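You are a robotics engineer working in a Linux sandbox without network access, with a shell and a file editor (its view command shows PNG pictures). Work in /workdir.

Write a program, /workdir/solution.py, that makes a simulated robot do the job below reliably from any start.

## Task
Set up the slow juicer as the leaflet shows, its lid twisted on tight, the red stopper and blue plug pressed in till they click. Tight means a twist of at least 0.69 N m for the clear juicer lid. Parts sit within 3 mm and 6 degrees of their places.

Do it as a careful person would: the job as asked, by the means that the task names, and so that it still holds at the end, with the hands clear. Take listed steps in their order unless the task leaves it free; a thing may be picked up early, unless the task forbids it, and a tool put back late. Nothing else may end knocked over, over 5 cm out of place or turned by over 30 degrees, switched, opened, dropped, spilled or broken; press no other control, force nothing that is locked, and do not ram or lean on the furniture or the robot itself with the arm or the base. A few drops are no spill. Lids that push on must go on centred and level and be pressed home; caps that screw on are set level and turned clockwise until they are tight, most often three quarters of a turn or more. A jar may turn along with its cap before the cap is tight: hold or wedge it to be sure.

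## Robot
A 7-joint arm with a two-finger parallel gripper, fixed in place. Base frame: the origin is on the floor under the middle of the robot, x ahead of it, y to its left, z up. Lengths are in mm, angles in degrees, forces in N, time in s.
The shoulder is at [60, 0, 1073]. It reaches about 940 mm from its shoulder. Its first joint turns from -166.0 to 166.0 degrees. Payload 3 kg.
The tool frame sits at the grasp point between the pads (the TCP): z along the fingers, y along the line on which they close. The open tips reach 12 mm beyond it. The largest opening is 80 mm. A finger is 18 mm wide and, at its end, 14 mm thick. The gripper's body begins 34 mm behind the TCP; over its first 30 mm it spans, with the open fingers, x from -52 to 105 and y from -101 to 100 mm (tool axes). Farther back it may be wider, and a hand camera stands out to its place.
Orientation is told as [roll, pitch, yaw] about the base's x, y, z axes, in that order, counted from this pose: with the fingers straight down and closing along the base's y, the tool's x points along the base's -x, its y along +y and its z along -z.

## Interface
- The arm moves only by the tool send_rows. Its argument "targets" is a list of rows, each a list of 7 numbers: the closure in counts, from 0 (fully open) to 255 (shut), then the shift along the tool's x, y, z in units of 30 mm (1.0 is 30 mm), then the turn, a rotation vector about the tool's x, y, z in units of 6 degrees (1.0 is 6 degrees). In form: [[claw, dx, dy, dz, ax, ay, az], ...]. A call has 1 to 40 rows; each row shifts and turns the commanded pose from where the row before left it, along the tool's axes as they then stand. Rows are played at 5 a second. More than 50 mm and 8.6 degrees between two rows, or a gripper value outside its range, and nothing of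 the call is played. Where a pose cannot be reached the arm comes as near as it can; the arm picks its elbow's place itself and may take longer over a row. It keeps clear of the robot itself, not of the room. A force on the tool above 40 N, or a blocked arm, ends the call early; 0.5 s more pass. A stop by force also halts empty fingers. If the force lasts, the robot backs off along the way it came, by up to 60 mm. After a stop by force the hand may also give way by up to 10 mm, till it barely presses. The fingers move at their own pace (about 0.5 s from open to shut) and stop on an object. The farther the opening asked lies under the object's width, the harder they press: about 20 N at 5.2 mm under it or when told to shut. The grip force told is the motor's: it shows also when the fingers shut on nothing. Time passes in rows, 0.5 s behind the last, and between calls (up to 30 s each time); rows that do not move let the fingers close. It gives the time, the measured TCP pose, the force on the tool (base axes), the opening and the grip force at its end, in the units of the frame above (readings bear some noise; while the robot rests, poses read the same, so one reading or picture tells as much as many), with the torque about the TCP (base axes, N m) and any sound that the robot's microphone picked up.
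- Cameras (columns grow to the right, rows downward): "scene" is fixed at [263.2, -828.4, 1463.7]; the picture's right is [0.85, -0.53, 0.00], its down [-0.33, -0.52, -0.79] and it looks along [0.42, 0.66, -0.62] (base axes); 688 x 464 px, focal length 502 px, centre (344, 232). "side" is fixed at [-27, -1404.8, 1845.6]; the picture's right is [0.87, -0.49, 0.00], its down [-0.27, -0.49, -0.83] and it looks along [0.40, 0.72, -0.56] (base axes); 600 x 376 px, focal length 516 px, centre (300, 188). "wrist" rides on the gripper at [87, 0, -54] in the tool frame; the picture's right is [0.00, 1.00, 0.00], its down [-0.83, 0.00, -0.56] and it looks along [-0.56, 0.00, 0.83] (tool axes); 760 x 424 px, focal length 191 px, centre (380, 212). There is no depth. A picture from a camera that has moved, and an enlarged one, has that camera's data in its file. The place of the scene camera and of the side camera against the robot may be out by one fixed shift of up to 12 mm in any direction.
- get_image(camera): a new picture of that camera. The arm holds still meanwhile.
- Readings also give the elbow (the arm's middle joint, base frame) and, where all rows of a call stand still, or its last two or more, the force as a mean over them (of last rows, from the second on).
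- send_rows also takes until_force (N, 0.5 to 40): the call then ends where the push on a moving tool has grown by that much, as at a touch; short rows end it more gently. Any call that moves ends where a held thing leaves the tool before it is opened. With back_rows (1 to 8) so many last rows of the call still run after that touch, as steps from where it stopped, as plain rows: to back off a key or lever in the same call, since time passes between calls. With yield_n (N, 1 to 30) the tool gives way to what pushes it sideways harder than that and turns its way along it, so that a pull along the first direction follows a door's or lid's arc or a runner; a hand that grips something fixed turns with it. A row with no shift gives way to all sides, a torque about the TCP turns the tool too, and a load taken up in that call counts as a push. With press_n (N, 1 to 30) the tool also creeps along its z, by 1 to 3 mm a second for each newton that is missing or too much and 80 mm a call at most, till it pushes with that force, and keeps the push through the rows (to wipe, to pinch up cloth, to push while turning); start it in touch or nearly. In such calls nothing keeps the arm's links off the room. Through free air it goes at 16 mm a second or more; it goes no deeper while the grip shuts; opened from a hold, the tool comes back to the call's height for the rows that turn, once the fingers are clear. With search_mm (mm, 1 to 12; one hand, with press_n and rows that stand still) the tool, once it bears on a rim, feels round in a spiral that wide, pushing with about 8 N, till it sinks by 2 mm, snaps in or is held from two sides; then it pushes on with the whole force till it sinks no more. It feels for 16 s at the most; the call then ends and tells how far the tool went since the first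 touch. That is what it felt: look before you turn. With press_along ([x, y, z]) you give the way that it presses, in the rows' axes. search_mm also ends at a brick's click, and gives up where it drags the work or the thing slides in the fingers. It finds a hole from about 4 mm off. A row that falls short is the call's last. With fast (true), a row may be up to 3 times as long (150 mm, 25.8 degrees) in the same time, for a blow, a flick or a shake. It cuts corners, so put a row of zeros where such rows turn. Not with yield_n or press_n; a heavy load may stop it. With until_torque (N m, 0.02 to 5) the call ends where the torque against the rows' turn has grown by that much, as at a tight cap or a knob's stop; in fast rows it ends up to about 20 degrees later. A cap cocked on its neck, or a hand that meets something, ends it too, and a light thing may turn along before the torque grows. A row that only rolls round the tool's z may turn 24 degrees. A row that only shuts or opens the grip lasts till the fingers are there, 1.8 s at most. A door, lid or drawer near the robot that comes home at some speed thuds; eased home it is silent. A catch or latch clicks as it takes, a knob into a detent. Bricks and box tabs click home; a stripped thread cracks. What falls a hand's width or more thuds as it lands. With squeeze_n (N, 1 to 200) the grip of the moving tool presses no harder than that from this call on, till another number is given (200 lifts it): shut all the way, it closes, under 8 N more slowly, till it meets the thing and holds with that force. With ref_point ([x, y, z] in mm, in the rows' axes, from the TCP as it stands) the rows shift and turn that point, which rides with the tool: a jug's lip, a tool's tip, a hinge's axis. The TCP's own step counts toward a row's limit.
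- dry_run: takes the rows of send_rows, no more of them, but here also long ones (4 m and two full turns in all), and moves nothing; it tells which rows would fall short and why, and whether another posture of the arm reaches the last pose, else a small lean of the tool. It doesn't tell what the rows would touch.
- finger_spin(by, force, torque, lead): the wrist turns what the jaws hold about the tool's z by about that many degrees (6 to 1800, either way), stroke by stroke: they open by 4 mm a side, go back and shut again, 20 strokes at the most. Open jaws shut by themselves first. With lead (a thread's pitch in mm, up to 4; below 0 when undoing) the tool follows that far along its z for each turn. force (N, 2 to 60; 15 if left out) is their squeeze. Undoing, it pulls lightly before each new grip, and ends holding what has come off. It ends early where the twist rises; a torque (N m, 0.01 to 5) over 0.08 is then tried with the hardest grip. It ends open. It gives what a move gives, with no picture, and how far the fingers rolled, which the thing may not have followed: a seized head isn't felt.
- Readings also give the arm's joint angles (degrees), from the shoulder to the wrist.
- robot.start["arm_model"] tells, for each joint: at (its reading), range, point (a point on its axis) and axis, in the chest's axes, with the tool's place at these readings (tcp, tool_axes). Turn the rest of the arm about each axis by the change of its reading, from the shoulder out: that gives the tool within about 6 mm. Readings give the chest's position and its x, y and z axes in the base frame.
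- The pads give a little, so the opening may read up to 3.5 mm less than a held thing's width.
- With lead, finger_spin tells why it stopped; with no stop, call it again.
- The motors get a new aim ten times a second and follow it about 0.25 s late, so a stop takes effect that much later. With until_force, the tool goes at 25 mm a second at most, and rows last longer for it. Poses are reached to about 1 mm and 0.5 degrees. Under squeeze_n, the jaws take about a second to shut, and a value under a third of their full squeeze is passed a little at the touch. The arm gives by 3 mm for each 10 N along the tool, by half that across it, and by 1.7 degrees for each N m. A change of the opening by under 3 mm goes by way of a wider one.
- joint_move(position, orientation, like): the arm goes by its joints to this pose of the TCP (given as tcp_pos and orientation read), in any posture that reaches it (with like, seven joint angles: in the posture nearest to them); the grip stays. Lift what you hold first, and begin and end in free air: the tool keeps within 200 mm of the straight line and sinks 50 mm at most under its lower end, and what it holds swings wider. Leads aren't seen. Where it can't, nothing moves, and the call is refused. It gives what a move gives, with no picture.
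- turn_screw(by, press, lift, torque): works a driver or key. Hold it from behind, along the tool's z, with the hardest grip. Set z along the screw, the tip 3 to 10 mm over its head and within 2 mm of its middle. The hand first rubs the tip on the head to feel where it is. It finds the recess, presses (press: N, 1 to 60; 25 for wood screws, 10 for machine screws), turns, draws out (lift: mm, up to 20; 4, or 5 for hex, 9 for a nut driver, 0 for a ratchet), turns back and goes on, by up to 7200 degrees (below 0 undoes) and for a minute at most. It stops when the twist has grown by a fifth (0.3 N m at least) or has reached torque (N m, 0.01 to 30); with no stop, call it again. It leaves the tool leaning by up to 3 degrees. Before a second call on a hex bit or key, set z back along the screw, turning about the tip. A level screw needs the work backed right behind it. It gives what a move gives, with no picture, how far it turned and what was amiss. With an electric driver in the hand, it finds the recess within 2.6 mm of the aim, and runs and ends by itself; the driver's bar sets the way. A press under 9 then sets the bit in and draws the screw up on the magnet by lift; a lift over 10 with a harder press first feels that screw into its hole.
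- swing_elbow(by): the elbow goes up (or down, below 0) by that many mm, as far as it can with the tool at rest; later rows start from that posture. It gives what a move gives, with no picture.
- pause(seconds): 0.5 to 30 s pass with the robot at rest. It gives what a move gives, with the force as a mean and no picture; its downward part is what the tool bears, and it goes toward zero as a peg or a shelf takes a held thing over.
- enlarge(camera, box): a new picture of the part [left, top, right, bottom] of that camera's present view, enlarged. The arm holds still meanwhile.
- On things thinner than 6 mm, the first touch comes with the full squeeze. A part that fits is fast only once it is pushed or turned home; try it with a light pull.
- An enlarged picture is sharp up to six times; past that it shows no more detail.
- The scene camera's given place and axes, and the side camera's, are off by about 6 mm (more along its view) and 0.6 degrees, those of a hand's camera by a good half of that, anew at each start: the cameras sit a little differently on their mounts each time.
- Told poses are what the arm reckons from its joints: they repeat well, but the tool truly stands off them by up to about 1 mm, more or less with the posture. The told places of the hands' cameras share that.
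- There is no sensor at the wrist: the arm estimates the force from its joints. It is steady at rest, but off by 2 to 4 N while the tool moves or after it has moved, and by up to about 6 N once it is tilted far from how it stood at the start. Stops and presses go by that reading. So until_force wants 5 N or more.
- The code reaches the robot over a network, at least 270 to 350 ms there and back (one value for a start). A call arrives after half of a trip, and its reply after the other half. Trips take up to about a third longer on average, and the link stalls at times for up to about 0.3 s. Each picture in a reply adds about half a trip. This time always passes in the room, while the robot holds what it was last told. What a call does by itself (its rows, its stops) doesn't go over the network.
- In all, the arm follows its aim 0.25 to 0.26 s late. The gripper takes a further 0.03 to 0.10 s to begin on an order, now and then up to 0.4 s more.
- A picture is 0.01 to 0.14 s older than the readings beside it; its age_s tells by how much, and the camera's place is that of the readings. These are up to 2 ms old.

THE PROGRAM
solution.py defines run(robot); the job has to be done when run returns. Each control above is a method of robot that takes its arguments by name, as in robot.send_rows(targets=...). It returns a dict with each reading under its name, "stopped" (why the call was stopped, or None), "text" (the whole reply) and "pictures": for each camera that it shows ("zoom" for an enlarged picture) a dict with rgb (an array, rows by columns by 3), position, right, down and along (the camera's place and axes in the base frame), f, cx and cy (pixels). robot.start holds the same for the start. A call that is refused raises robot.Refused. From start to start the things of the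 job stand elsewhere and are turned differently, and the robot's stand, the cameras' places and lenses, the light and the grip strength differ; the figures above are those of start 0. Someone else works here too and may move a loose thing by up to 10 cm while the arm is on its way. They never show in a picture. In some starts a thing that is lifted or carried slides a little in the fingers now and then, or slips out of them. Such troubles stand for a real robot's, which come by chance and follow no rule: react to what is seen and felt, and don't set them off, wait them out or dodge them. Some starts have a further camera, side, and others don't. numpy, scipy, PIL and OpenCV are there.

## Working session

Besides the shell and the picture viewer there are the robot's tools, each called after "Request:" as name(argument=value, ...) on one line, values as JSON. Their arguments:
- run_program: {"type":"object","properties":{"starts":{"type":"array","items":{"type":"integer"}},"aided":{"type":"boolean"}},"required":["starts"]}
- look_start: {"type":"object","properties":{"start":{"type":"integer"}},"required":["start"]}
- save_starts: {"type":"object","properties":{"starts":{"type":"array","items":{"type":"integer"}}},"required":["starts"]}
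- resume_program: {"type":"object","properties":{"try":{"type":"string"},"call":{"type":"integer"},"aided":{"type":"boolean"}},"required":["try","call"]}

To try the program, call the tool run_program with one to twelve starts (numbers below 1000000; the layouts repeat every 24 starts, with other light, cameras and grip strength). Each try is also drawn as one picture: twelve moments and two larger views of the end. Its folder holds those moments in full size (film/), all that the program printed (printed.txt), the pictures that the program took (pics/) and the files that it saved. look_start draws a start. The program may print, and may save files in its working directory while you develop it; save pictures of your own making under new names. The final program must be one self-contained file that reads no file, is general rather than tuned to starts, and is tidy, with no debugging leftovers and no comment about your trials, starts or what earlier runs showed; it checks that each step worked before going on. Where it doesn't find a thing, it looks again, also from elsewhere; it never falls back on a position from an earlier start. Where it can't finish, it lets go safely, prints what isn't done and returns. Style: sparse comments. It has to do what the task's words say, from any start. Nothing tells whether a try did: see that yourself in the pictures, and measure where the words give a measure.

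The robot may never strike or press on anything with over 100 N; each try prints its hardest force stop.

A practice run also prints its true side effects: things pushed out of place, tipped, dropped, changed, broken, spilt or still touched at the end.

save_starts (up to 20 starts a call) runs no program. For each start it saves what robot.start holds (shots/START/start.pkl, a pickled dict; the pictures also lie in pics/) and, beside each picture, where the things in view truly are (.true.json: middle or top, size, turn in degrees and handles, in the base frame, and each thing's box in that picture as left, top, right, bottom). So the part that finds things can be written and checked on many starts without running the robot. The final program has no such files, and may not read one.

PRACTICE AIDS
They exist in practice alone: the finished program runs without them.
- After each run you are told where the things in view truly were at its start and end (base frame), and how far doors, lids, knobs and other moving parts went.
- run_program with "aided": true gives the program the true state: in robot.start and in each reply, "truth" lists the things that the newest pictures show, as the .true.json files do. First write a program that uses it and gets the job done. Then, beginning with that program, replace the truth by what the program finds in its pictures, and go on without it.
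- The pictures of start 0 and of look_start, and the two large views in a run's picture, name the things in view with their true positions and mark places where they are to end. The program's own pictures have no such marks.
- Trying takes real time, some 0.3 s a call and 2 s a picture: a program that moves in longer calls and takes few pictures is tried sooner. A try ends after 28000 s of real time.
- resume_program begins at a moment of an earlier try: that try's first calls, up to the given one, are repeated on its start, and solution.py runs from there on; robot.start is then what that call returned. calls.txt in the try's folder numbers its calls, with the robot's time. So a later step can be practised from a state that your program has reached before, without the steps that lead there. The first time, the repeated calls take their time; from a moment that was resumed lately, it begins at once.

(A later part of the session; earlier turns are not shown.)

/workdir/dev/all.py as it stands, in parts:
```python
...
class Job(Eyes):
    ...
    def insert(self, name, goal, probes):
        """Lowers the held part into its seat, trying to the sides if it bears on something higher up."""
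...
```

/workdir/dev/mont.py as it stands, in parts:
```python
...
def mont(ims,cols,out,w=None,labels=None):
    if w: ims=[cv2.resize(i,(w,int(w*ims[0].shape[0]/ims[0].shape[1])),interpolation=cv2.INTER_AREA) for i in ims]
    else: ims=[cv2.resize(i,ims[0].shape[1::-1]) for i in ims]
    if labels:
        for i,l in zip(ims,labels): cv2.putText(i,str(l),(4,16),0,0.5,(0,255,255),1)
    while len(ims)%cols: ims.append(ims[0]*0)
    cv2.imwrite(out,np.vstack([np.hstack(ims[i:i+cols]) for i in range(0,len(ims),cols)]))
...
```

Request:
run_program(starts=[44,45,46,47,68,69,70,71,129,130,131,132])

```text
start 44: the program ran to its end; ended at 658 s after 302 calls; force stops 0; side effects: none; picture: runs/058_start44/film.png
truly, at the start (base frame, mm): clear juice beaker middle [290.0, 349.0, 786.0], turned -55.0 degrees; black pulp beaker middle [731.0, 87.0, 787.0], turned -53.0 degrees; green froth sieve middle [561.0, 214.0, 776.0], turned -45.0 degrees; clear juicing drum middle [323.0, 792.0, 790.0], turned -157.0 degrees; yellow shaft seal middle [537.0, 144.0, 768.0], turned -31.0 degrees; white wiper frame middle [155.0, 556.0, 794.0], turned -132.0 degrees; gold strainer basket middle [260.0, 477.0, 800.0], turned 173.0 degrees; brown auger middle [520.0, 288.0, 805.0], turned 144.0 degrees; red hopper middle [862.0, 204.0, 777.0], turned -33.0 degrees; black pusher middle [643.0, 162.0, 801.0], turned 27.0 degrees; orange cleaning brush middle [444.0, 317.0, 818.0], turned -45.0 degrees; clear juicer lid middle [698.0, 291.0, 810.0], turned 116.0 degrees; red spout stopper middle [419.0, 286.0, 774.0], turned -99.0 degrees; blue pulp plug middle [460.0, 228.0, 774.0], turned -180.0 degrees
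truly, at the end (base frame, mm): clear juice beaker middle [436.0, 552.0, 799.0], turned -66.0 degrees; black pulp beaker middle [580.0, 407.0, 799.0], turned 117.0 degrees; green froth sieve middle [437.0, 553.0, 824.0], turned 125.0 degrees; clear juicing drum middle [507.0, 481.0, 870.0], turned -47.0 degrees; yellow shaft seal middle [508.0, 479.0, 854.0], turned 17.0 degrees; white wiper frame middle [509.0, 480.0, 880.0], turned 133.0 degrees; gold strainer basket middle [508.0, 480.0, 886.0], turned -7.0 degrees; brown auger middle [508.0, 480.0, 903.0], turned -159.0 degrees; red hopper middle [508.0, 479.0, 991.0], turned 121.0 degrees; black pusher middle [508.0, 480.0, 989.0], turned -12.0 degrees; orange cleaning brush middle [518.0, 393.0, 826.0], turned -63.0 degrees; clear juicer lid middle [508.0, 480.0, 936.0], turned 35.0 degrees; red spout stopper middle [447.0, 544.0, 888.0], turned -121.0 degrees; blue pulp plug middle [566.0, 417.0, 888.0], turned -123.0 degrees; juicer motor base middle [508.0, 480.0, 820.0], turned -45.0 degrees; beige prep board middle [465.0, 437.0, 767.0], turned -45.0 degrees
The juicer is set up.

start 45: the program ran to its end; ended at 686 s after 305 calls; force stops 0; side effects: none; picture: runs/058_start45/film.png
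truly, at the start (base frame, mm): clear juice beaker middle [262.0, 361.0, 791.0], turned -59.0 degrees; black pulp beaker middle [778.0, -143.0, 779.0], turned -31.0 degrees; green froth sieve middle [600.0, 63.0, 776.0], turned -138.0 degrees; clear juicing drum middle [391.0, 668.0, 790.0], turned -64.0 degrees; yellow shaft seal middle [325.0, 316.0, 768.0], turned -171.0 degrees; white wiper frame middle [182.0, 556.0, 792.0], turned -35.0 degrees; gold strainer basket middle [351.0, 424.0, 800.0], turned -154.0 degrees; brown auger middle [500.0, 95.0, 805.0], turned -69.0 degrees; red hopper middle [854.0, 51.0, 783.0], turned 74.0 degrees; black pusher middle [655.0, -26.0, 801.0], turned 131.0 degrees; orange cleaning brush middle [515.0, 175.0, 818.0], turned -45.0 degrees; clear juicer lid middle [761.0, 198.0, 810.0], turned -45.0 degrees; red spout stopper middle [576.0, 163.0, 774.0], turned -67.0 degrees; blue pulp plug middle [431.0, 177.0, 774.0], turned 94.0 degrees
truly, at the end (base frame, mm): clear juice beaker middle [507.0, 409.0, 799.0], turned -29.0 degrees; black pulp beaker middle [650.0, 266.0, 799.0], turned -12.0 degrees; green froth sieve middle [507.0, 409.0, 824.0], turned 42.0 degrees; clear juicing drum middle [577.0, 339.0, 870.0], turned -47.0 degrees; yellow shaft seal middle [578.0, 338.0, 854.0], turned -52.0 degrees; white wiper frame middle [579.0, 338.0, 880.0], turned -46.0 degrees; gold strainer basket middle [579.0, 338.0, 886.0], turned 35.0 degrees; brown auger middle [579.0, 338.0, 903.0], turned 7.0 degrees; red hopper middle [578.0, 338.0, 991.0], turned 22.0 degrees; black pusher middle [578.0, 339.0, 989.0], turned 140.0 degrees; orange cleaning brush middle [588.0, 252.0, 826.0], turned -95.0 degrees; clear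 juicer lid middle [578.0, 338.0, 936.0], turned -136.0 degrees; red spout stopper middle [518.0, 403.0, 888.0], turned 11.0 degrees; blue pulp plug middle [636.0, 276.0, 889.0], turned -129.0 degrees; juicer motor base middle [579.0, 338.0, 820.0], turned -45.0 degrees; beige prep board middle [536.0, 296.0, 767.0], turned -45.0 degrees
The juicer is set up.

start 46: the program ran to its end; ended at 950 s after 369 calls; force stops 0; side effects: none; picture: runs/058_start46/film.png
truly, at the start (base frame, mm): clear juice beaker middle [321.0, 388.0, 786.0], turned -168.0 degrees; black pulp beaker middle [741.0, 164.0, 791.0], turned 53.0 degrees; green froth sieve middle [620.0, 276.0, 776.0], turned -55.0 degrees; clear juicing drum middle [430.0, 799.0, 788.0], turned -60.0 degrees; yellow shaft seal middle [497.0, 225.0, 764.0], turned -83.0 degrees; white wiper frame middle [157.0, 701.0, 794.0], turned 109.0 degrees; gold strainer basket middle [321.0, 610.0, 800.0], turned -66.0 degrees; brown auger middle [605.0, 151.0, 805.0], turned 50.0 degrees; red hopper middle [894.0, 212.0, 771.0], turned -100.0 degrees; black pusher middle [720.0, 23.0, 775.0], turned -137.0 degrees; orange cleaning brush middle [479.0, 352.0, 818.0], turned -45.0 degrees; clear juicer lid middle [762.0, 355.0, 810.0], turned 61.0 degrees; red spout stopper middle [414.0, 298.0, 762.0], turned -137.0 degrees; blue pulp plug middle [243.0, 510.0, 774.0], turned 122.0 degrees
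truly, at the end (base frame, mm): clear juice beaker middle [472.0, 587.0, 799.0], turned -85.0 degrees; black pulp beaker middle [615.0, 443.0, 799.0], turned 61.0 degrees; green froth sieve middle [472.0, 588.0, 824.0], turned 6.0 degrees; clear juicing drum middle [542.0, 516.0, 870.0], turned -47.0 degrees; yellow shaft seal middle [543.0, 515.0, 854.0], turned -58.0 degrees; white wiper frame middle [543.0, 515.0, 880.0], turned -47.0 degrees; gold strainer basket middle [543.0, 515.0, 886.0], turned -140.0 degrees; brown auger middle [543.0, 515.0, 903.0], turned 83.0 degrees; red hopper middle [544.0, 515.0, 991.0], turned -99.0 degrees; black pusher middle [544.0, 515.0, 989.0], turned 39.0 degrees; orange cleaning brush middle [553.0, 429.0, 826.0], turned -130.0 degrees; clear juicer lid middle [543.0, 515.0, 936.0], turned 40.0 degrees; red spout stopper middle [483.0, 579.0, 888.0], turned -58.0 degrees; blue pulp plug middle [602.0, 452.0, 889.0], turned -120.0 degrees; juicer motor base middle [543.0, 515.0, 820.0], turned -45.0 degrees; beige prep board middle [501.0, 472.0, 767.0], turned -45.0 degrees
The juicer is set up.

start 47: the program ran to its end; ended at 739 s after 348 calls; force stops 0; side effects: none; picture: runs/058_start47/film.png
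truly, at the start (base frame, mm): clear juice beaker middle [86.0, 441.0, 791.0], turned 17.0 degrees; black pulp beaker middle [484.0, 534.0, 791.0], turned -56.0 degrees; green froth sieve middle [560.0, 726.0, 776.0], turned 2.0 degrees; clear juicing drum middle [2.0, 782.0, 787.0], turned 91.0 degrees; yellow shaft seal middle [318.0, 540.0, 768.0], turned 57.0 degrees; white wiper frame middle [-189.0, 585.0, 794.0], turned 142.0 degrees; gold strainer basket middle [-8.0, 503.0, 800.0], turned 0.0 degrees; brown auger middle [180.0, 423.0, 805.0], turned 78.0 degrees; red hopper middle [656.0, 560.0, 779.0], turned -171.0 degrees; black pusher middle [680.0, 419.0, 789.0], turned 30.0 degrees; orange cleaning brush middle [290.0, 488.0, 818.0], turned 0.0 degrees; clear juicer lid middle [448.0, 678.0, 810.0], turned 0.0 degrees; red spout stopper middle [409.0, 531.0, 774.0], turned -66.0 degrees; blue pulp plug middle [-49.0, 618.0, 774.0], turned 101.0 degrees
truly, at the end (base frame, mm): clear juice beaker middle [119.0, 648.0, 799.0], turned 147.0 degrees; black pulp beaker middle [322.0, 648.0, 799.0], turned -65.0 degrees; green froth sieve middle [119.0, 649.0, 824.0], turned -98.0 degrees; clear juicing drum middle [219.0, 648.0, 870.0], turned -2.0 degrees; yellow shaft seal middle [220.0, 648.0, 854.0], turned 16.0 degrees; white wiper frame middle [220.0, 648.0, 880.0], turned 179.0 degrees; gold strainer basket middle [221.0, 648.0, 886.0], turned -172.0 degrees; brown auger middle [220.0, 648.0, 903.0], turned 68.0 degrees; red hopper middle [221.0, 648.0, 991.0], turned -45.0 degrees; black pusher middle [221.0, 647.0, 989.0], turned -77.0 degrees; orange cleaning brush middle [289.0, 594.0, 826.0], turned -10.0 degrees; clear juicer lid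 middle [220.0, 648.0, 936.0], turned -172.0 degrees; red spout stopper middle [132.0, 651.0, 888.0], turned 131.0 degrees; blue pulp plug middle [306.0, 644.0, 888.0], turned 128.0 degrees; juicer motor base middle [220.0, 648.0, 820.0], turned 0.0 degrees; beige prep board middle [220.0, 588.0, 767.0], turned 0.0 degrees
The juicer is set up.

start 68: the program ran to its end; ended at 686 s after 303 calls; force stops 0; side effects: none; picture: runs/058_start68/film.png
truly, at the start (base frame, mm): clear juice beaker middle [290.0, 349.0, 786.0], turned -55.0 degrees; black pulp beaker middle [731.0, 87.0, 787.0], turned -53.0 degrees; green froth sieve middle [561.0, 214.0, 776.0], turned -45.0 degrees; clear juicing drum middle [323.0, 792.0, 790.0], turned -157.0 degrees; yellow shaft seal middle [537.0, 144.0, 768.0], turned -31.0 degrees; white wiper frame middle [155.0, 556.0, 794.0], turned -132.0 degrees; gold strainer basket middle [260.0, 477.0, 800.0], turned 173.0 degrees; brown auger middle [520.0, 288.0, 805.0], turned 144.0 degrees; red hopper middle [862.0, 204.0, 777.0], turned -33.0 degrees; black pusher middle [643.0, 162.0, 801.0], turned 27.0 degrees; orange cleaning brush middle [444.0, 317.0, 818.0], turned -45.0 degrees; clear juicer lid middle [698.0, 291.0, 810.0], turned 116.0 degrees; red spout stopper middle [419.0, 286.0, 774.0], turned -99.0 degrees; blue pulp plug middle [460.0, 228.0, 774.0], turned -180.0 degrees
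truly, at the end (base frame, mm): clear juice beaker middle [436.0, 551.0, 799.0], turned -65.0 degrees; black pulp beaker middle [580.0, 407.0, 799.0], turned 117.0 degrees; green froth sieve middle [436.0, 551.0, 824.0], turned 86.0 degrees; clear juicing drum middle [506.0, 480.0, 870.0], turned -46.0 degrees; yellow shaft seal middle [508.0, 479.0, 854.0], turned 179.0 degrees; white wiper frame middle [508.0, 478.0, 880.0], turned 133.0 degrees; gold strainer basket middle [508.0, 479.0, 886.0], turned -7.0 degrees; brown auger middle [508.0, 479.0, 903.0], turned 83.0 degrees; red hopper middle [507.0, 479.0, 991.0], turned 108.0 degrees; black pusher middle [508.0, 480.0, 989.0], turned -84.0 degrees; orange cleaning brush middle [518.0, 393.0, 826.0], turned -65.0 degrees; clear juicer lid middle [507.0, 479.0, 936.0], turned 25.0 degrees; red spout stopper middle [446.0, 543.0, 888.0], turned 50.0 degrees; blue pulp plug middle [566.0, 417.0, 889.0], turned -121.0 degrees; juicer motor base middle [508.0, 479.0, 820.0], turned -45.0 degrees; beige prep board middle [465.0, 437.0, 767.0], turned -45.0 degrees
The juicer is set up.

start 69: the program ran to its end; ended at 711 s after 335 calls; force stops 0; side effects: none; picture: runs/058_start69/film.png
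truly, at the start (base frame, mm): clear juice beaker middle [262.0, 361.0, 791.0], turned -59.0 degrees; black pulp beaker middle [778.0, -143.0, 779.0], turned -31.0 degrees; green froth sieve middle [600.0, 63.0, 776.0], turned -138.0 degrees; clear juicing drum middle [391.0, 668.0, 790.0], turned -64.0 degrees; yellow shaft seal middle [325.0, 316.0, 768.0], turned -171.0 degrees; white wiper frame middle [182.0, 556.0, 792.0], turned -35.0 degrees; gold strainer basket middle [351.0, 424.0, 800.0], turned -154.0 degrees; brown auger middle [500.0, 95.0, 805.0], turned -69.0 degrees; red hopper middle [854.0, 51.0, 783.0], turned 74.0 degrees; black pusher middle [655.0, -26.0, 801.0], turned 130.0 degrees; orange cleaning brush middle [515.0, 175.0, 818.0], turned -45.0 degrees; clear juicer lid middle [761.0, 198.0, 810.0], turned -45.0 degrees; red spout stopper middle [576.0, 163.0, 774.0], turned -67.0 degrees; blue pulp plug middle [431.0, 177.0, 774.0], turned 93.0 degrees
truly, at the end (base frame, mm): clear juice beaker middle [507.0, 410.0, 799.0], turned -23.0 degrees; black pulp beaker middle [651.0, 266.0, 799.0], turned 129.0 degrees; green froth sieve middle [508.0, 410.0, 824.0], turned 22.0 degrees; clear juicing drum middle [577.0, 339.0, 870.0], turned -47.0 degrees; yellow shaft seal middle [578.0, 338.0, 854.0], turned 99.0 degrees; white wiper frame middle [578.0, 338.0, 880.0], turned -47.0 degrees; gold strainer basket middle [578.0, 338.0, 886.0], turned 35.0 degrees; brown auger middle [578.0, 338.0, 903.0], turned -101.0 degrees; red hopper middle [578.0, 339.0, 991.0], turned -13.0 degrees; black pusher middle [577.0, 339.0, 989.0], turned -119.0 degrees; orange cleaning brush middle [588.0, 251.0, 826.0], turned -95.0 degrees; clear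 juicer lid middle [578.0, 339.0, 936.0], turned 154.0 degrees; red spout stopper middle [517.0, 403.0, 888.0], turned -18.0 degrees; blue pulp plug middle [637.0, 276.0, 888.0], turned -130.0 degrees; juicer motor base middle [578.0, 338.0, 820.0], turned -45.0 degrees; beige prep board middle [536.0, 296.0, 767.0], turned -45.0 degrees
The juicer is set up.

start 70: the program ran to its end; ended at 747 s after 333 calls; force stops 0; side effects: none; picture: runs/058_start70/film.png
truly, at the start (base frame, mm): clear juice beaker middle [321.0, 388.0, 786.0], turned -168.0 degrees; black pulp beaker middle [741.0, 164.0, 791.0], turned 53.0 degrees; green froth sieve middle [620.0, 276.0, 776.0], turned -55.0 degrees; clear juicing drum middle [430.0, 799.0, 788.0], turned -60.0 degrees; yellow shaft seal middle [497.0, 225.0, 764.0], turned -83.0 degrees; white wiper frame middle [157.0, 701.0, 794.0], turned 109.0 degrees; gold strainer basket middle [321.0, 610.0, 800.0], turned -66.0 degrees; brown auger middle [605.0, 151.0, 805.0], turned 50.0 degrees; red hopper middle [894.0, 212.0, 771.0], turned -100.0 degrees; black pusher middle [720.0, 23.0, 775.0], turned -137.0 degrees; orange cleaning brush middle [479.0, 352.0, 818.0], turned -45.0 degrees; clear juicer lid middle [762.0, 355.0, 810.0], turned 61.0 degrees; red spout stopper middle [414.0, 298.0, 762.0], turned -137.0 degrees; blue pulp plug middle [243.0, 510.0, 774.0], turned 122.0 degrees; juicer motor base middle [543.0, 515.0, 820.0], turned -45.0 degrees; beige prep board middle [501.0, 472.0, 767.0], turned -45.0 degrees
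truly, at the end (base frame, mm): clear juice beaker middle [472.0, 587.0, 799.0], turned -85.0 degrees; black pulp beaker middle [615.0, 443.0, 799.0], turned 62.0 degrees; green froth sieve middle [472.0, 588.0, 824.0], turned 56.0 degrees; clear juicing drum middle [542.0, 515.0, 870.0], turned -44.0 degrees; yellow shaft seal middle [543.0, 515.0, 854.0], turned -66.0 degrees; white wiper frame middle [543.0, 515.0, 880.0], turned 140.0 degrees; gold strainer basket middle [544.0, 515.0, 886.0], turned 5.0 degrees; brown auger middle [543.0, 515.0, 903.0], turned 143.0 degrees; red hopper middle [543.0, 515.0, 991.0], turned -85.0 degrees; black pusher middle [543.0, 515.0, 989.0], turned 51.0 degrees; orange cleaning brush middle [553.0, 428.0, 826.0], turned -65.0 degrees; clear juicer lid middle [543.0, 515.0, 936.0], turned 22.0 degrees; red spout stopper middle [480.0, 576.0, 888.0], turned -47.0 degrees; blue pulp plug middle [605.0, 455.0, 888.0], turned -118.0 degrees; juicer motor base middle [543.0, 515.0, 820.0], turned -45.0 degrees; beige prep board middle [501.0, 472.0, 767.0], turned -45.0 degrees
The juicer is set up.

start 71: the program ran to its end; ended at 709 s after 327 calls; force stops 0; side effects: none; picture: runs/058_start71/film.png
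truly, at the start (base frame, mm): clear juice beaker middle [86.0, 441.0, 791.0], turned 17.0 degrees; black pulp beaker middle [484.0, 534.0, 791.0], turned -55.0 degrees; green froth sieve middle [560.0, 726.0, 776.0], turned 2.0 degrees; clear juicing drum middle [2.0, 782.0, 787.0], turned 91.0 degrees; yellow shaft seal middle [318.0, 540.0, 768.0], turned 57.0 degrees; white wiper frame middle [-189.0, 585.0, 794.0], turned 142.0 degrees; gold strainer basket middle [-8.0, 503.0, 800.0], turned 0.0 degrees; brown auger middle [180.0, 423.0, 805.0], turned 78.0 degrees; red hopper middle [655.0, 560.0, 779.0], turned -171.0 degrees; black pusher middle [680.0, 419.0, 789.0], turned 30.0 degrees; orange cleaning brush middle [290.0, 488.0, 818.0], turned 0.0 degrees; clear juicer lid middle [448.0, 678.0, 810.0], turned 0.0 degrees; red spout stopper middle [409.0, 531.0, 774.0], turned -66.0 degrees; blue pulp plug middle [-49.0, 618.0, 774.0], turned 102.0 degrees; juicer motor base middle [220.0, 648.0, 820.0], turned 0.0 degrees; beige prep board middle [220.0, 588.0, 767.0], turned 0.0 degrees
truly, at the end (base frame, mm): clear juice beaker middle [118.0, 649.0, 799.0], turned 147.0 degrees; black pulp beaker middle [321.0, 648.0, 799.0], turned -65.0 degrees; green froth sieve middle [119.0, 649.0, 824.0], turned -98.0 degrees; clear juicing drum middle [218.0, 648.0, 870.0], turned -1.0 degrees; yellow shaft seal middle [220.0, 648.0, 854.0], turned -165.0 degrees; white wiper frame middle [220.0, 649.0, 880.0], turned 180.0 degrees; gold strainer basket middle [220.0, 649.0, 886.0], turned -170.0 degrees; brown auger middle [220.0, 648.0, 903.0], turned 67.0 degrees; red hopper middle [219.0, 648.0, 991.0], turned -34.0 degrees; black pusher middle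 [219.0, 648.0, 989.0], turned 150.0 degrees; orange cleaning brush middle [288.0, 594.0, 826.0], turned -50.0 degrees; clear juicer lid middle [219.0, 648.0, 936.0], turned -21.0 degrees; red spout stopper middle [131.0, 650.0, 888.0], turned -36.0 degrees; blue pulp plug middle [305.0, 647.0, 888.0], turned 130.0 degrees; juicer motor base middle [220.0, 648.0, 820.0], turned 0.0 degrees; beige prep board middle [220.0, 588.0, 767.0], turned 0.0 degrees
The juicer is set up.

start 129: the program ran to its end; ended at 706 s after 321 calls; force stops 0; side effects: none; picture: runs/058_start129/film.png
truly, at the start (base frame, mm): clear juice beaker middle [332.0, 449.0, 791.0], turned -63.0 degrees; black pulp beaker middle [805.0, -29.0, 791.0], turned -88.0 degrees; green froth sieve middle [857.0, -124.0, 764.0], turned -155.0 degrees; clear juicing drum middle [492.0, 578.0, 790.0], turned -69.0 degrees; yellow shaft seal middle [502.0, 96.0, 768.0], turned -14.0 degrees; white wiper frame middle [192.0, 474.0, 794.0], turned 158.0 degrees; gold strainer basket middle [317.0, 317.0, 800.0], turned -131.0 degrees; brown auger middle [387.0, 206.0, 805.0], turned 156.0 degrees; red hopper middle [882.0, 55.0, 783.0], turned -45.0 degrees; black pusher middle [957.0, -8.0, 789.0], turned 34.0 degrees; orange cleaning brush middle [550.0, 140.0, 818.0], turned -45.0 degrees; clear juicer lid middle [796.0, 163.0, 810.0], turned -45.0 degrees; red spout stopper middle [415.0, 383.0, 774.0], turned 129.0 degrees; blue pulp plug middle [589.0, -23.0, 762.0], turned -65.0 degrees
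truly, at the end (base frame, mm): clear juice beaker middle [542.0, 375.0, 799.0], turned -3.0 degrees; black pulp beaker middle [687.0, 230.0, 799.0], turned -58.0 degrees; green froth sieve middle [542.0, 375.0, 824.0], turned -164.0 degrees; clear juicing drum middle [613.0, 304.0, 870.0], turned -44.0 degrees; yellow shaft seal middle [614.0, 303.0, 854.0], turned -118.0 degrees; white wiper frame middle [615.0, 304.0, 880.0], turned 136.0 degrees; gold strainer basket middle [614.0, 303.0, 886.0], turned 29.0 degrees; brown auger middle [614.0, 303.0, 903.0], turned -170.0 degrees; red hopper middle [615.0, 303.0, 991.0], turned -115.0 degrees; black pusher middle [615.0, 303.0, 989.0], turned 4.0 degrees; orange cleaning brush middle [624.0, 216.0, 826.0], turned -95.0 degrees; clear juicer lid middle [614.0, 303.0, 936.0], turned -64.0 degrees; red spout stopper middle [550.0, 364.0, 888.0], turned 50.0 degrees; blue pulp plug middle [676.0, 244.0, 888.0], turned 26.0 degrees; juicer motor base middle [614.0, 303.0, 820.0], turned -45.0 degrees; beige prep board middle [571.0, 260.0, 767.0], turned -45.0 degrees
The juicer is set up.

start 130: the program ran to its end; ended at 686 s after 314 calls; force stops 0; side effects: none; picture: runs/058_start130/film.png
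truly, at the start (base frame, mm): clear juice beaker middle [559.0, 554.0, 784.0], turned -32.0 degrees; black pulp beaker middle [584.0, 25.0, 791.0], turned -19.0 degrees; green froth sieve middle [457.0, 137.0, 776.0], turned -115.0 degrees; clear juicing drum middle [407.0, 641.0, 790.0], turned -136.0 degrees; yellow shaft seal middle [510.0, 64.0, 762.0], turned -103.0 degrees; white wiper frame middle [350.0, 285.0, 794.0], turned 111.0 degrees; gold strainer basket middle [252.0, 404.0, 800.0], turned -16.0 degrees; brown auger middle [720.0, -25.0, 805.0], turned 43.0 degrees; red hopper middle [846.0, 25.0, 771.0], turned -132.0 degrees; black pusher middle [653.0, 124.0, 801.0], turned -16.0 degrees; orange cleaning brush middle [479.0, 211.0, 818.0], turned -45.0 degrees; clear juicer lid middle [725.0, 233.0, 810.0], turned -45.0 degrees; red spout stopper middle [346.0, 481.0, 774.0], turned 75.0 degrees; blue pulp plug middle [300.0, 516.0, 774.0], turned 108.0 degrees; tray divider middle [-37.0, 869.0, 788.0], turned -45.0 degrees
truly, at the end (base frame, mm): clear juice beaker middle [471.0, 445.0, 799.0], turned -61.0 degrees; black pulp beaker middle [616.0, 302.0, 799.0], turned -39.0 degrees; green froth sieve middle [471.0, 445.0, 824.0], turned -130.0 degrees; clear juicing drum middle [542.0, 374.0, 870.0], turned -47.0 degrees; yellow shaft seal middle [544.0, 373.0, 854.0], turned -47.0 degrees; white wiper frame middle [544.0, 374.0, 880.0], turned 134.0 degrees; gold strainer basket middle [544.0, 373.0, 886.0], turned 162.0 degrees; brown auger middle [543.0, 373.0, 903.0], turned -100.0 degrees; red hopper middle [544.0, 373.0, 991.0], turned 144.0 degrees; black pusher middle [544.0, 374.0, 989.0], turned -26.0 degrees; orange cleaning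 brush middle [553.0, 287.0, 826.0], turned -66.0 degrees; clear juicer lid middle [543.0, 374.0, 936.0], turned 173.0 degrees; red spout stopper middle [483.0, 438.0, 888.0], turned 4.0 degrees; blue pulp plug middle [602.0, 311.0, 888.0], turned 25.0 degrees; juicer motor base middle [543.0, 373.0, 820.0], turned -45.0 degrees; beige prep board middle [501.0, 331.0, 767.0], turned -45.0 degrees
The juicer is set up.

start 131: the program ran to its end; ended at 857 s after 345 calls; force stops 0; side effects: none; picture: runs/058_start131/film.png
truly, at the start (base frame, mm): clear juice beaker middle [495.0, 41.0, 791.0], turned 142.0 degrees; black pulp beaker middle [557.0, -530.0, 779.0], turned -93.0 degrees; green froth sieve middle [500.0, -292.0, 776.0], turned -74.0 degrees; clear juicing drum middle [816.0, 254.0, 789.0], turned 42.0 degrees; yellow shaft seal middle [461.0, -63.0, 764.0], turned -102.0 degrees; white wiper frame middle [597.0, 318.0, 794.0], turned 32.0 degrees; gold strainer basket middle [604.0, 168.0, 800.0], turned -81.0 degrees; brown auger middle [595.0, -342.0, 805.0], turned 124.0 degrees; red hopper middle [675.0, -483.0, 783.0], turned 85.0 degrees; black pusher middle [771.0, -487.0, 801.0], turned -167.0 degrees; orange cleaning brush middle [538.0, -140.0, 818.0], turned -90.0 degrees; clear juicer lid middle [728.0, -298.0, 810.0], turned -90.0 degrees; red spout stopper middle [606.0, -94.0, 774.0], turned 173.0 degrees; blue pulp plug middle [478.0, -223.0, 774.0], turned -71.0 degrees
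truly, at the end (base frame, mm): clear juice beaker middle [699.0, 31.0, 799.0], turned -159.0 degrees; black pulp beaker middle [698.0, -171.0, 799.0], turned -94.0 degrees; green froth sieve middle [700.0, 32.0, 824.0], turned 5.0 degrees; clear juicing drum middle [698.0, -68.0, 870.0], turned -91.0 degrees; yellow shaft seal middle [698.0, -70.0, 854.0], turned 42.0 degrees; white wiper frame middle [698.0, -69.0, 880.0], turned 99.0 degrees; gold strainer basket middle [698.0, -70.0, 886.0], turned 108.0 degrees; brown auger middle [698.0, -70.0, 903.0], turned 158.0 degrees; red hopper middle [698.0, -68.0, 991.0], turned 103.0 degrees; black pusher middle [697.0, -68.0, 989.0], turned 172.0 degrees; orange cleaning brush middle [644.0, -137.0, 826.0], turned -82.0 degrees; clear juicer lid middle [698.0, -69.0, 936.0], turned 106.0 degrees; red spout stopper middle [700.0, 19.0, 888.0], turned -139.0 degrees; blue pulp plug middle [696.0, -155.0, 888.0], turned 47.0 degrees; juicer motor base middle [698.0, -70.0, 820.0], turned -90.0 degrees; beige prep board middle [638.0, -70.0, 767.0], turned -90.0 degrees
The juicer is set up.

start 132: the program ran to its end; ended at 825 s after 361 calls; force stops 0; side effects: none; picture: runs/058_start132/film.png
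truly, at the start (base frame, mm): clear juice beaker middle [337.0, 460.0, 791.0], turned -32.0 degrees; black pulp beaker middle [648.0, 213.0, 791.0], turned -34.0 degrees; green froth sieve middle [582.0, 159.0, 776.0], turned 58.0 degrees; clear juicing drum middle [438.0, 792.0, 788.0], turned 174.0 degrees; yellow shaft seal middle [366.0, 356.0, 764.0], turned -174.0 degrees; white wiper frame middle [222.0, 703.0, 794.0], turned -61.0 degrees; gold strainer basket middle [305.0, 572.0, 800.0], turned -128.0 degrees; brown auger middle [496.0, 260.0, 805.0], turned -152.0 degrees; red hopper middle [911.0, 161.0, 771.0], turned -168.0 degrees; black pusher middle [758.0, -13.0, 789.0], turned -65.0 degrees; orange cleaning brush middle [515.0, 317.0, 818.0], turned -45.0 degrees; clear juicer lid middle [761.0, 339.0, 810.0], turned -45.0 degrees; red spout stopper middle [754.0, 222.0, 774.0], turned -25.0 degrees; blue pulp plug middle [486.0, 416.0, 774.0], turned 112.0 degrees
truly, at the end (base frame, mm): clear juice beaker middle [507.0, 551.0, 799.0], turned -1.0 degrees; black pulp beaker middle [651.0, 408.0, 799.0], turned -93.0 degrees; green froth sieve middle [507.0, 552.0, 824.0], turned -153.0 degrees; clear juicing drum middle [577.0, 481.0, 870.0], turned -47.0 degrees; yellow shaft seal middle [578.0, 479.0, 854.0], turned 91.0 degrees; white wiper frame middle [578.0, 480.0, 880.0], turned 133.0 degrees; gold strainer basket middle [578.0, 480.0, 886.0], turned 110.0 degrees; brown auger middle [578.0, 479.0, 903.0], turned -174.0 degrees; red hopper middle [577.0, 479.0, 991.0], turned -175.0 degrees; black pusher middle [578.0, 479.0, 989.0], turned -106.0 degrees; orange cleaning brush middle [588.0, 393.0, 826.0], turned -65.0 degrees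; clear juicer lid middle [578.0, 480.0, 936.0], turned -27.0 degrees; red spout stopper middle [518.0, 545.0, 888.0], turned 46.0 degrees; blue pulp plug middle [636.0, 417.0, 889.0], turned -149.0 degrees; juicer motor base middle [578.0, 480.0, 820.0], turned -45.0 degrees; beige prep board middle [536.0, 437.0, 767.0], turned -45.0 degrees
The juicer is set up.
```

```bash
cd /workdir; ls runs/058_start131 | head; cat runs/058_start131/calls.txt | cut -c1-150 | sed -n 1,5p
```

```text
calls.txt
film
film.png
pics
printed.txt
solution.py
1 6.5 s send_rows
2 6.9 s enlarge
3 11.1 s send_rows
4 11.4 s enlarge
5 15.3 s send_rows
```

View /workdir/runs/058_start131/film.png

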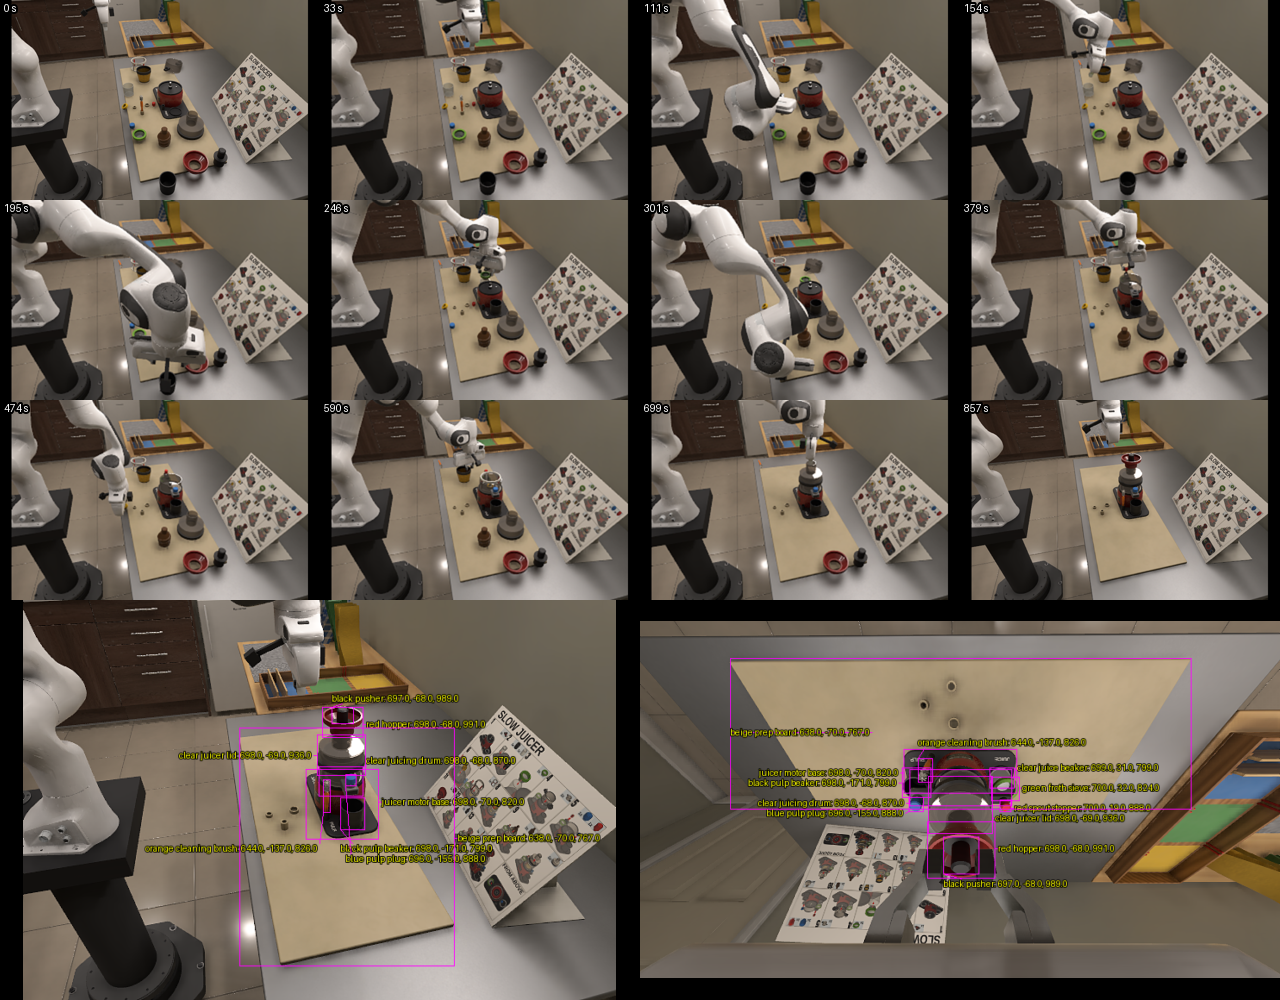

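```bash
cd /workdir/runs/058_start131 && ls pics | grep png | tail -45 | tr '\n' ' '; echo; grep -n "" calls.txt | awk -F: '{print $2}' | awk '$2>540 && $2<720' | tr '\n' ';'; cat /workdir/dev/mont.py; grep -n -i "wiper" /workdir/dev/c_models.py -A8 | head -40
```

```text
210_zoom.png 215_zoom.png 218_zoom.png 220_zoom.png 226_zoom.png 232_zoom.png 234_zoom.png 236_zoom.png 238_zoom.png 245_zoom.png 251_zoom.png 253_zoom.png 255_zoom.png 257_zoom.png 264_zoom.png 270_zoom.png 272_zoom.png 274_zoom.png 277_zoom.png 283_zoom.png 292_zoom.png 295_zoom.png 297_zoom.png 299_zoom.png 305_zoom.png 311_zoom.png 321_zoom.png 323_zoom.png 325_zoom.png 327_zoom.png 334_zoom.png 340_zoom.png 342_zoom.png 344_zoom.png 346_zoom.png 352_zoom.png 359_zoom.png 361_zoom.png 363_zoom.png 365_zoom.png 373_zoom.png 377_zoom.png 380_zoom.png 383_zoom.png 385_zoom.png 
203 543.1 s send_rows;204 543.5 s enlarge;205 546.8 s send_rows;206 547.2 s enlarge;207 549.1 s send_rows;208 551.6 s send_rows;209 552.9 s send_rows;210 554.4 s send_rows;211 558.5 s send_rows;212 558.9 s enlarge;213 560.8 s send_rows;214 561.9 s send_rows;215 568.9 s send_rows;216 570.5 s send_rows;217 572.2 s send_rows;218 572.6 s enlarge;219 575.6 s send_rows;220 576.0 s enlarge;221 581.7 s send_rows;222 582.1 s enlarge;223 585.2 s send_rows;224 585.6 s enlarge;225 587.3 s send_rows;226 589.6 s send_rows;227 590.9 s send_rows;228 592.4 s send_rows;229 598.4 s send_rows;230 598.9 s enlarge;231 600.8 s send_rows;232 601.9 s send_rows;233 610.2 s send_rows;234 611.4 s send_rows;235 613.1 s send_rows;236 613.4 s enlarge;237 616.9 s send_rows;238 617.3 s enlarge;239 620.2 s send_rows;240 620.6 s enlarge;241 623.6 s send_rows;242 624.0 s enlarge;243 625.5 s send_rows;244 627.9 s send_rows;245 629.2 s send_rows;246 630.6 s send_rows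;247 634.1 s send_rows;248 634.5 s enlarge;249 636.4 s send_rows;250 637.6 s send_rows;251 644.6 s send_rows;252 646.5 s send_rows;253 651.0 s send_rows;254 652.9 s send_rows;255 654.1 s send_rows;256 655.9 s send_rows;257 656.2 s enlarge;258 659.4 s send_rows;259 659.8 s enlarge;260 663.6 s send_rows;261 664.0 s enlarge;262 667.0 s send_rows;263 667.3 s enlarge;264 669.0 s send_rows;265 671.5 s send_rows;266 673.3 s send_rows;267 674.9 s send_rows;268 679.1 s send_rows;269 679.5 s enlarge;270 681.5 s send_rows;271 682.6 s send_rows;272 689.4 s send_rows;273 690.8 s send_rows;274 692.4 s send_rows;275 692.8 s enlarge;276 699.3 s send_rows;277 702.1 s send_rows;278 703.2 s send_rows;279 705.0 s send_rows;280 706.1 s send_rows;281 711.4 s send_rows;282 712.7 s send_rows;283 714.4 s send_rows;284 714.7 s enlarge;285 718.5 s send_rows;286 718.9 s enlarge;import sys,pickle,cv2,numpy as np
def mont(ims,cols,out,w=None,labels=None):
    if w: ims=[cv2.resize(i,(w,int(w*ims[0].shape[0]/ims[0].shape[1])),interpolation=cv2.INTER_AREA) for i in ims]
    else: ims=[cv2.resize(i,ims[0].shape[1::-1]) for i in ims]
    if labels:
        for i,l in zip(ims,labels): cv2.putText(i,str(l),(4,16),0,0.5,(0,255,255),1)
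    while len(ims)%cols: ims.append(ims[0]*0)
    cv2.imwrite(out,np.vstack([np.hstack(ims[i:i+cols]) for i in range(0,len(ims),cols)]))
if __name__=='__main__':
    S=pickle.load(open(sys.argv[1],'rb')); idx=[int(x) for x in sys.argv[2].split(',')]
    mont([S[i]['rgb'][:,:,::-1].copy() for i in idx],int(sys.argv[3]),'/workdir/pics/a.png',int(sys.argv[4]) if len(sys.argv)>4 else None,[f"{i} {S[i]['tag']}" for i in idx])
40:    "wiper": Shape(tube("white", 44.5, 49.8, 0, 6),
41-                   Lathe("white", [(44.5, 54), (49.8, 54), (49.8, 64), (45.4, 64), (44.5, 63)], blunt=(3,)),
42-                   marks=(strut(None, 0), strut("red", 90), strut(None, 180), strut("red", 270)), period=180),
43-    "strainer": Shape(tube("black", 39.9, 43.7, 60, 76), tube("black", 17.8, 32.9, 0, 4.3),
44-                      Lathe("gold", [(30.2, 4.3), (32.8, 4.3), (42.9, 60), (40, 60)], blunt=(1, 2, 3)), lying=80),
45-    "auger": Shape(Lathe("brown", [(0, 0), (23.4, 0), (27, 44), (12, 64), (12, 84), (10, 86), (0, 86)]), lying=85),
46-    "lid": Shape(tube("black", 55.6, 59.4, 0, 14),
47-                 Lathe("smoke", [(51, 14), (55, 14), (55, 46.2), (24, 46.2), (24, 95.2), (23, 96), (21, 96), (21, 42.5),
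48-                                 (51, 42.5)], blunt=(0, 1, 5, 8)), lying=122),
```

```bash
cd /workdir/runs/058_start131 && python3 - <<'EOF'
import sys; sys.path.insert(0,'/workdir/dev')
import cv2
from mont import mont
ids=[234,236,238,245,251,257,264,270,277,283,292,299]
mont([cv2.imread(f'pics/{i}_zoom.png') for i in ids],3,'/workdir/pics/a.png',620,ids)
EOF
ls /workdir/pics | head -30
```

```text
a.png
a1.png
a15.png
a18.png
a3.png
m0.png
m12.png
m16.png
m4.png
m8.png
```

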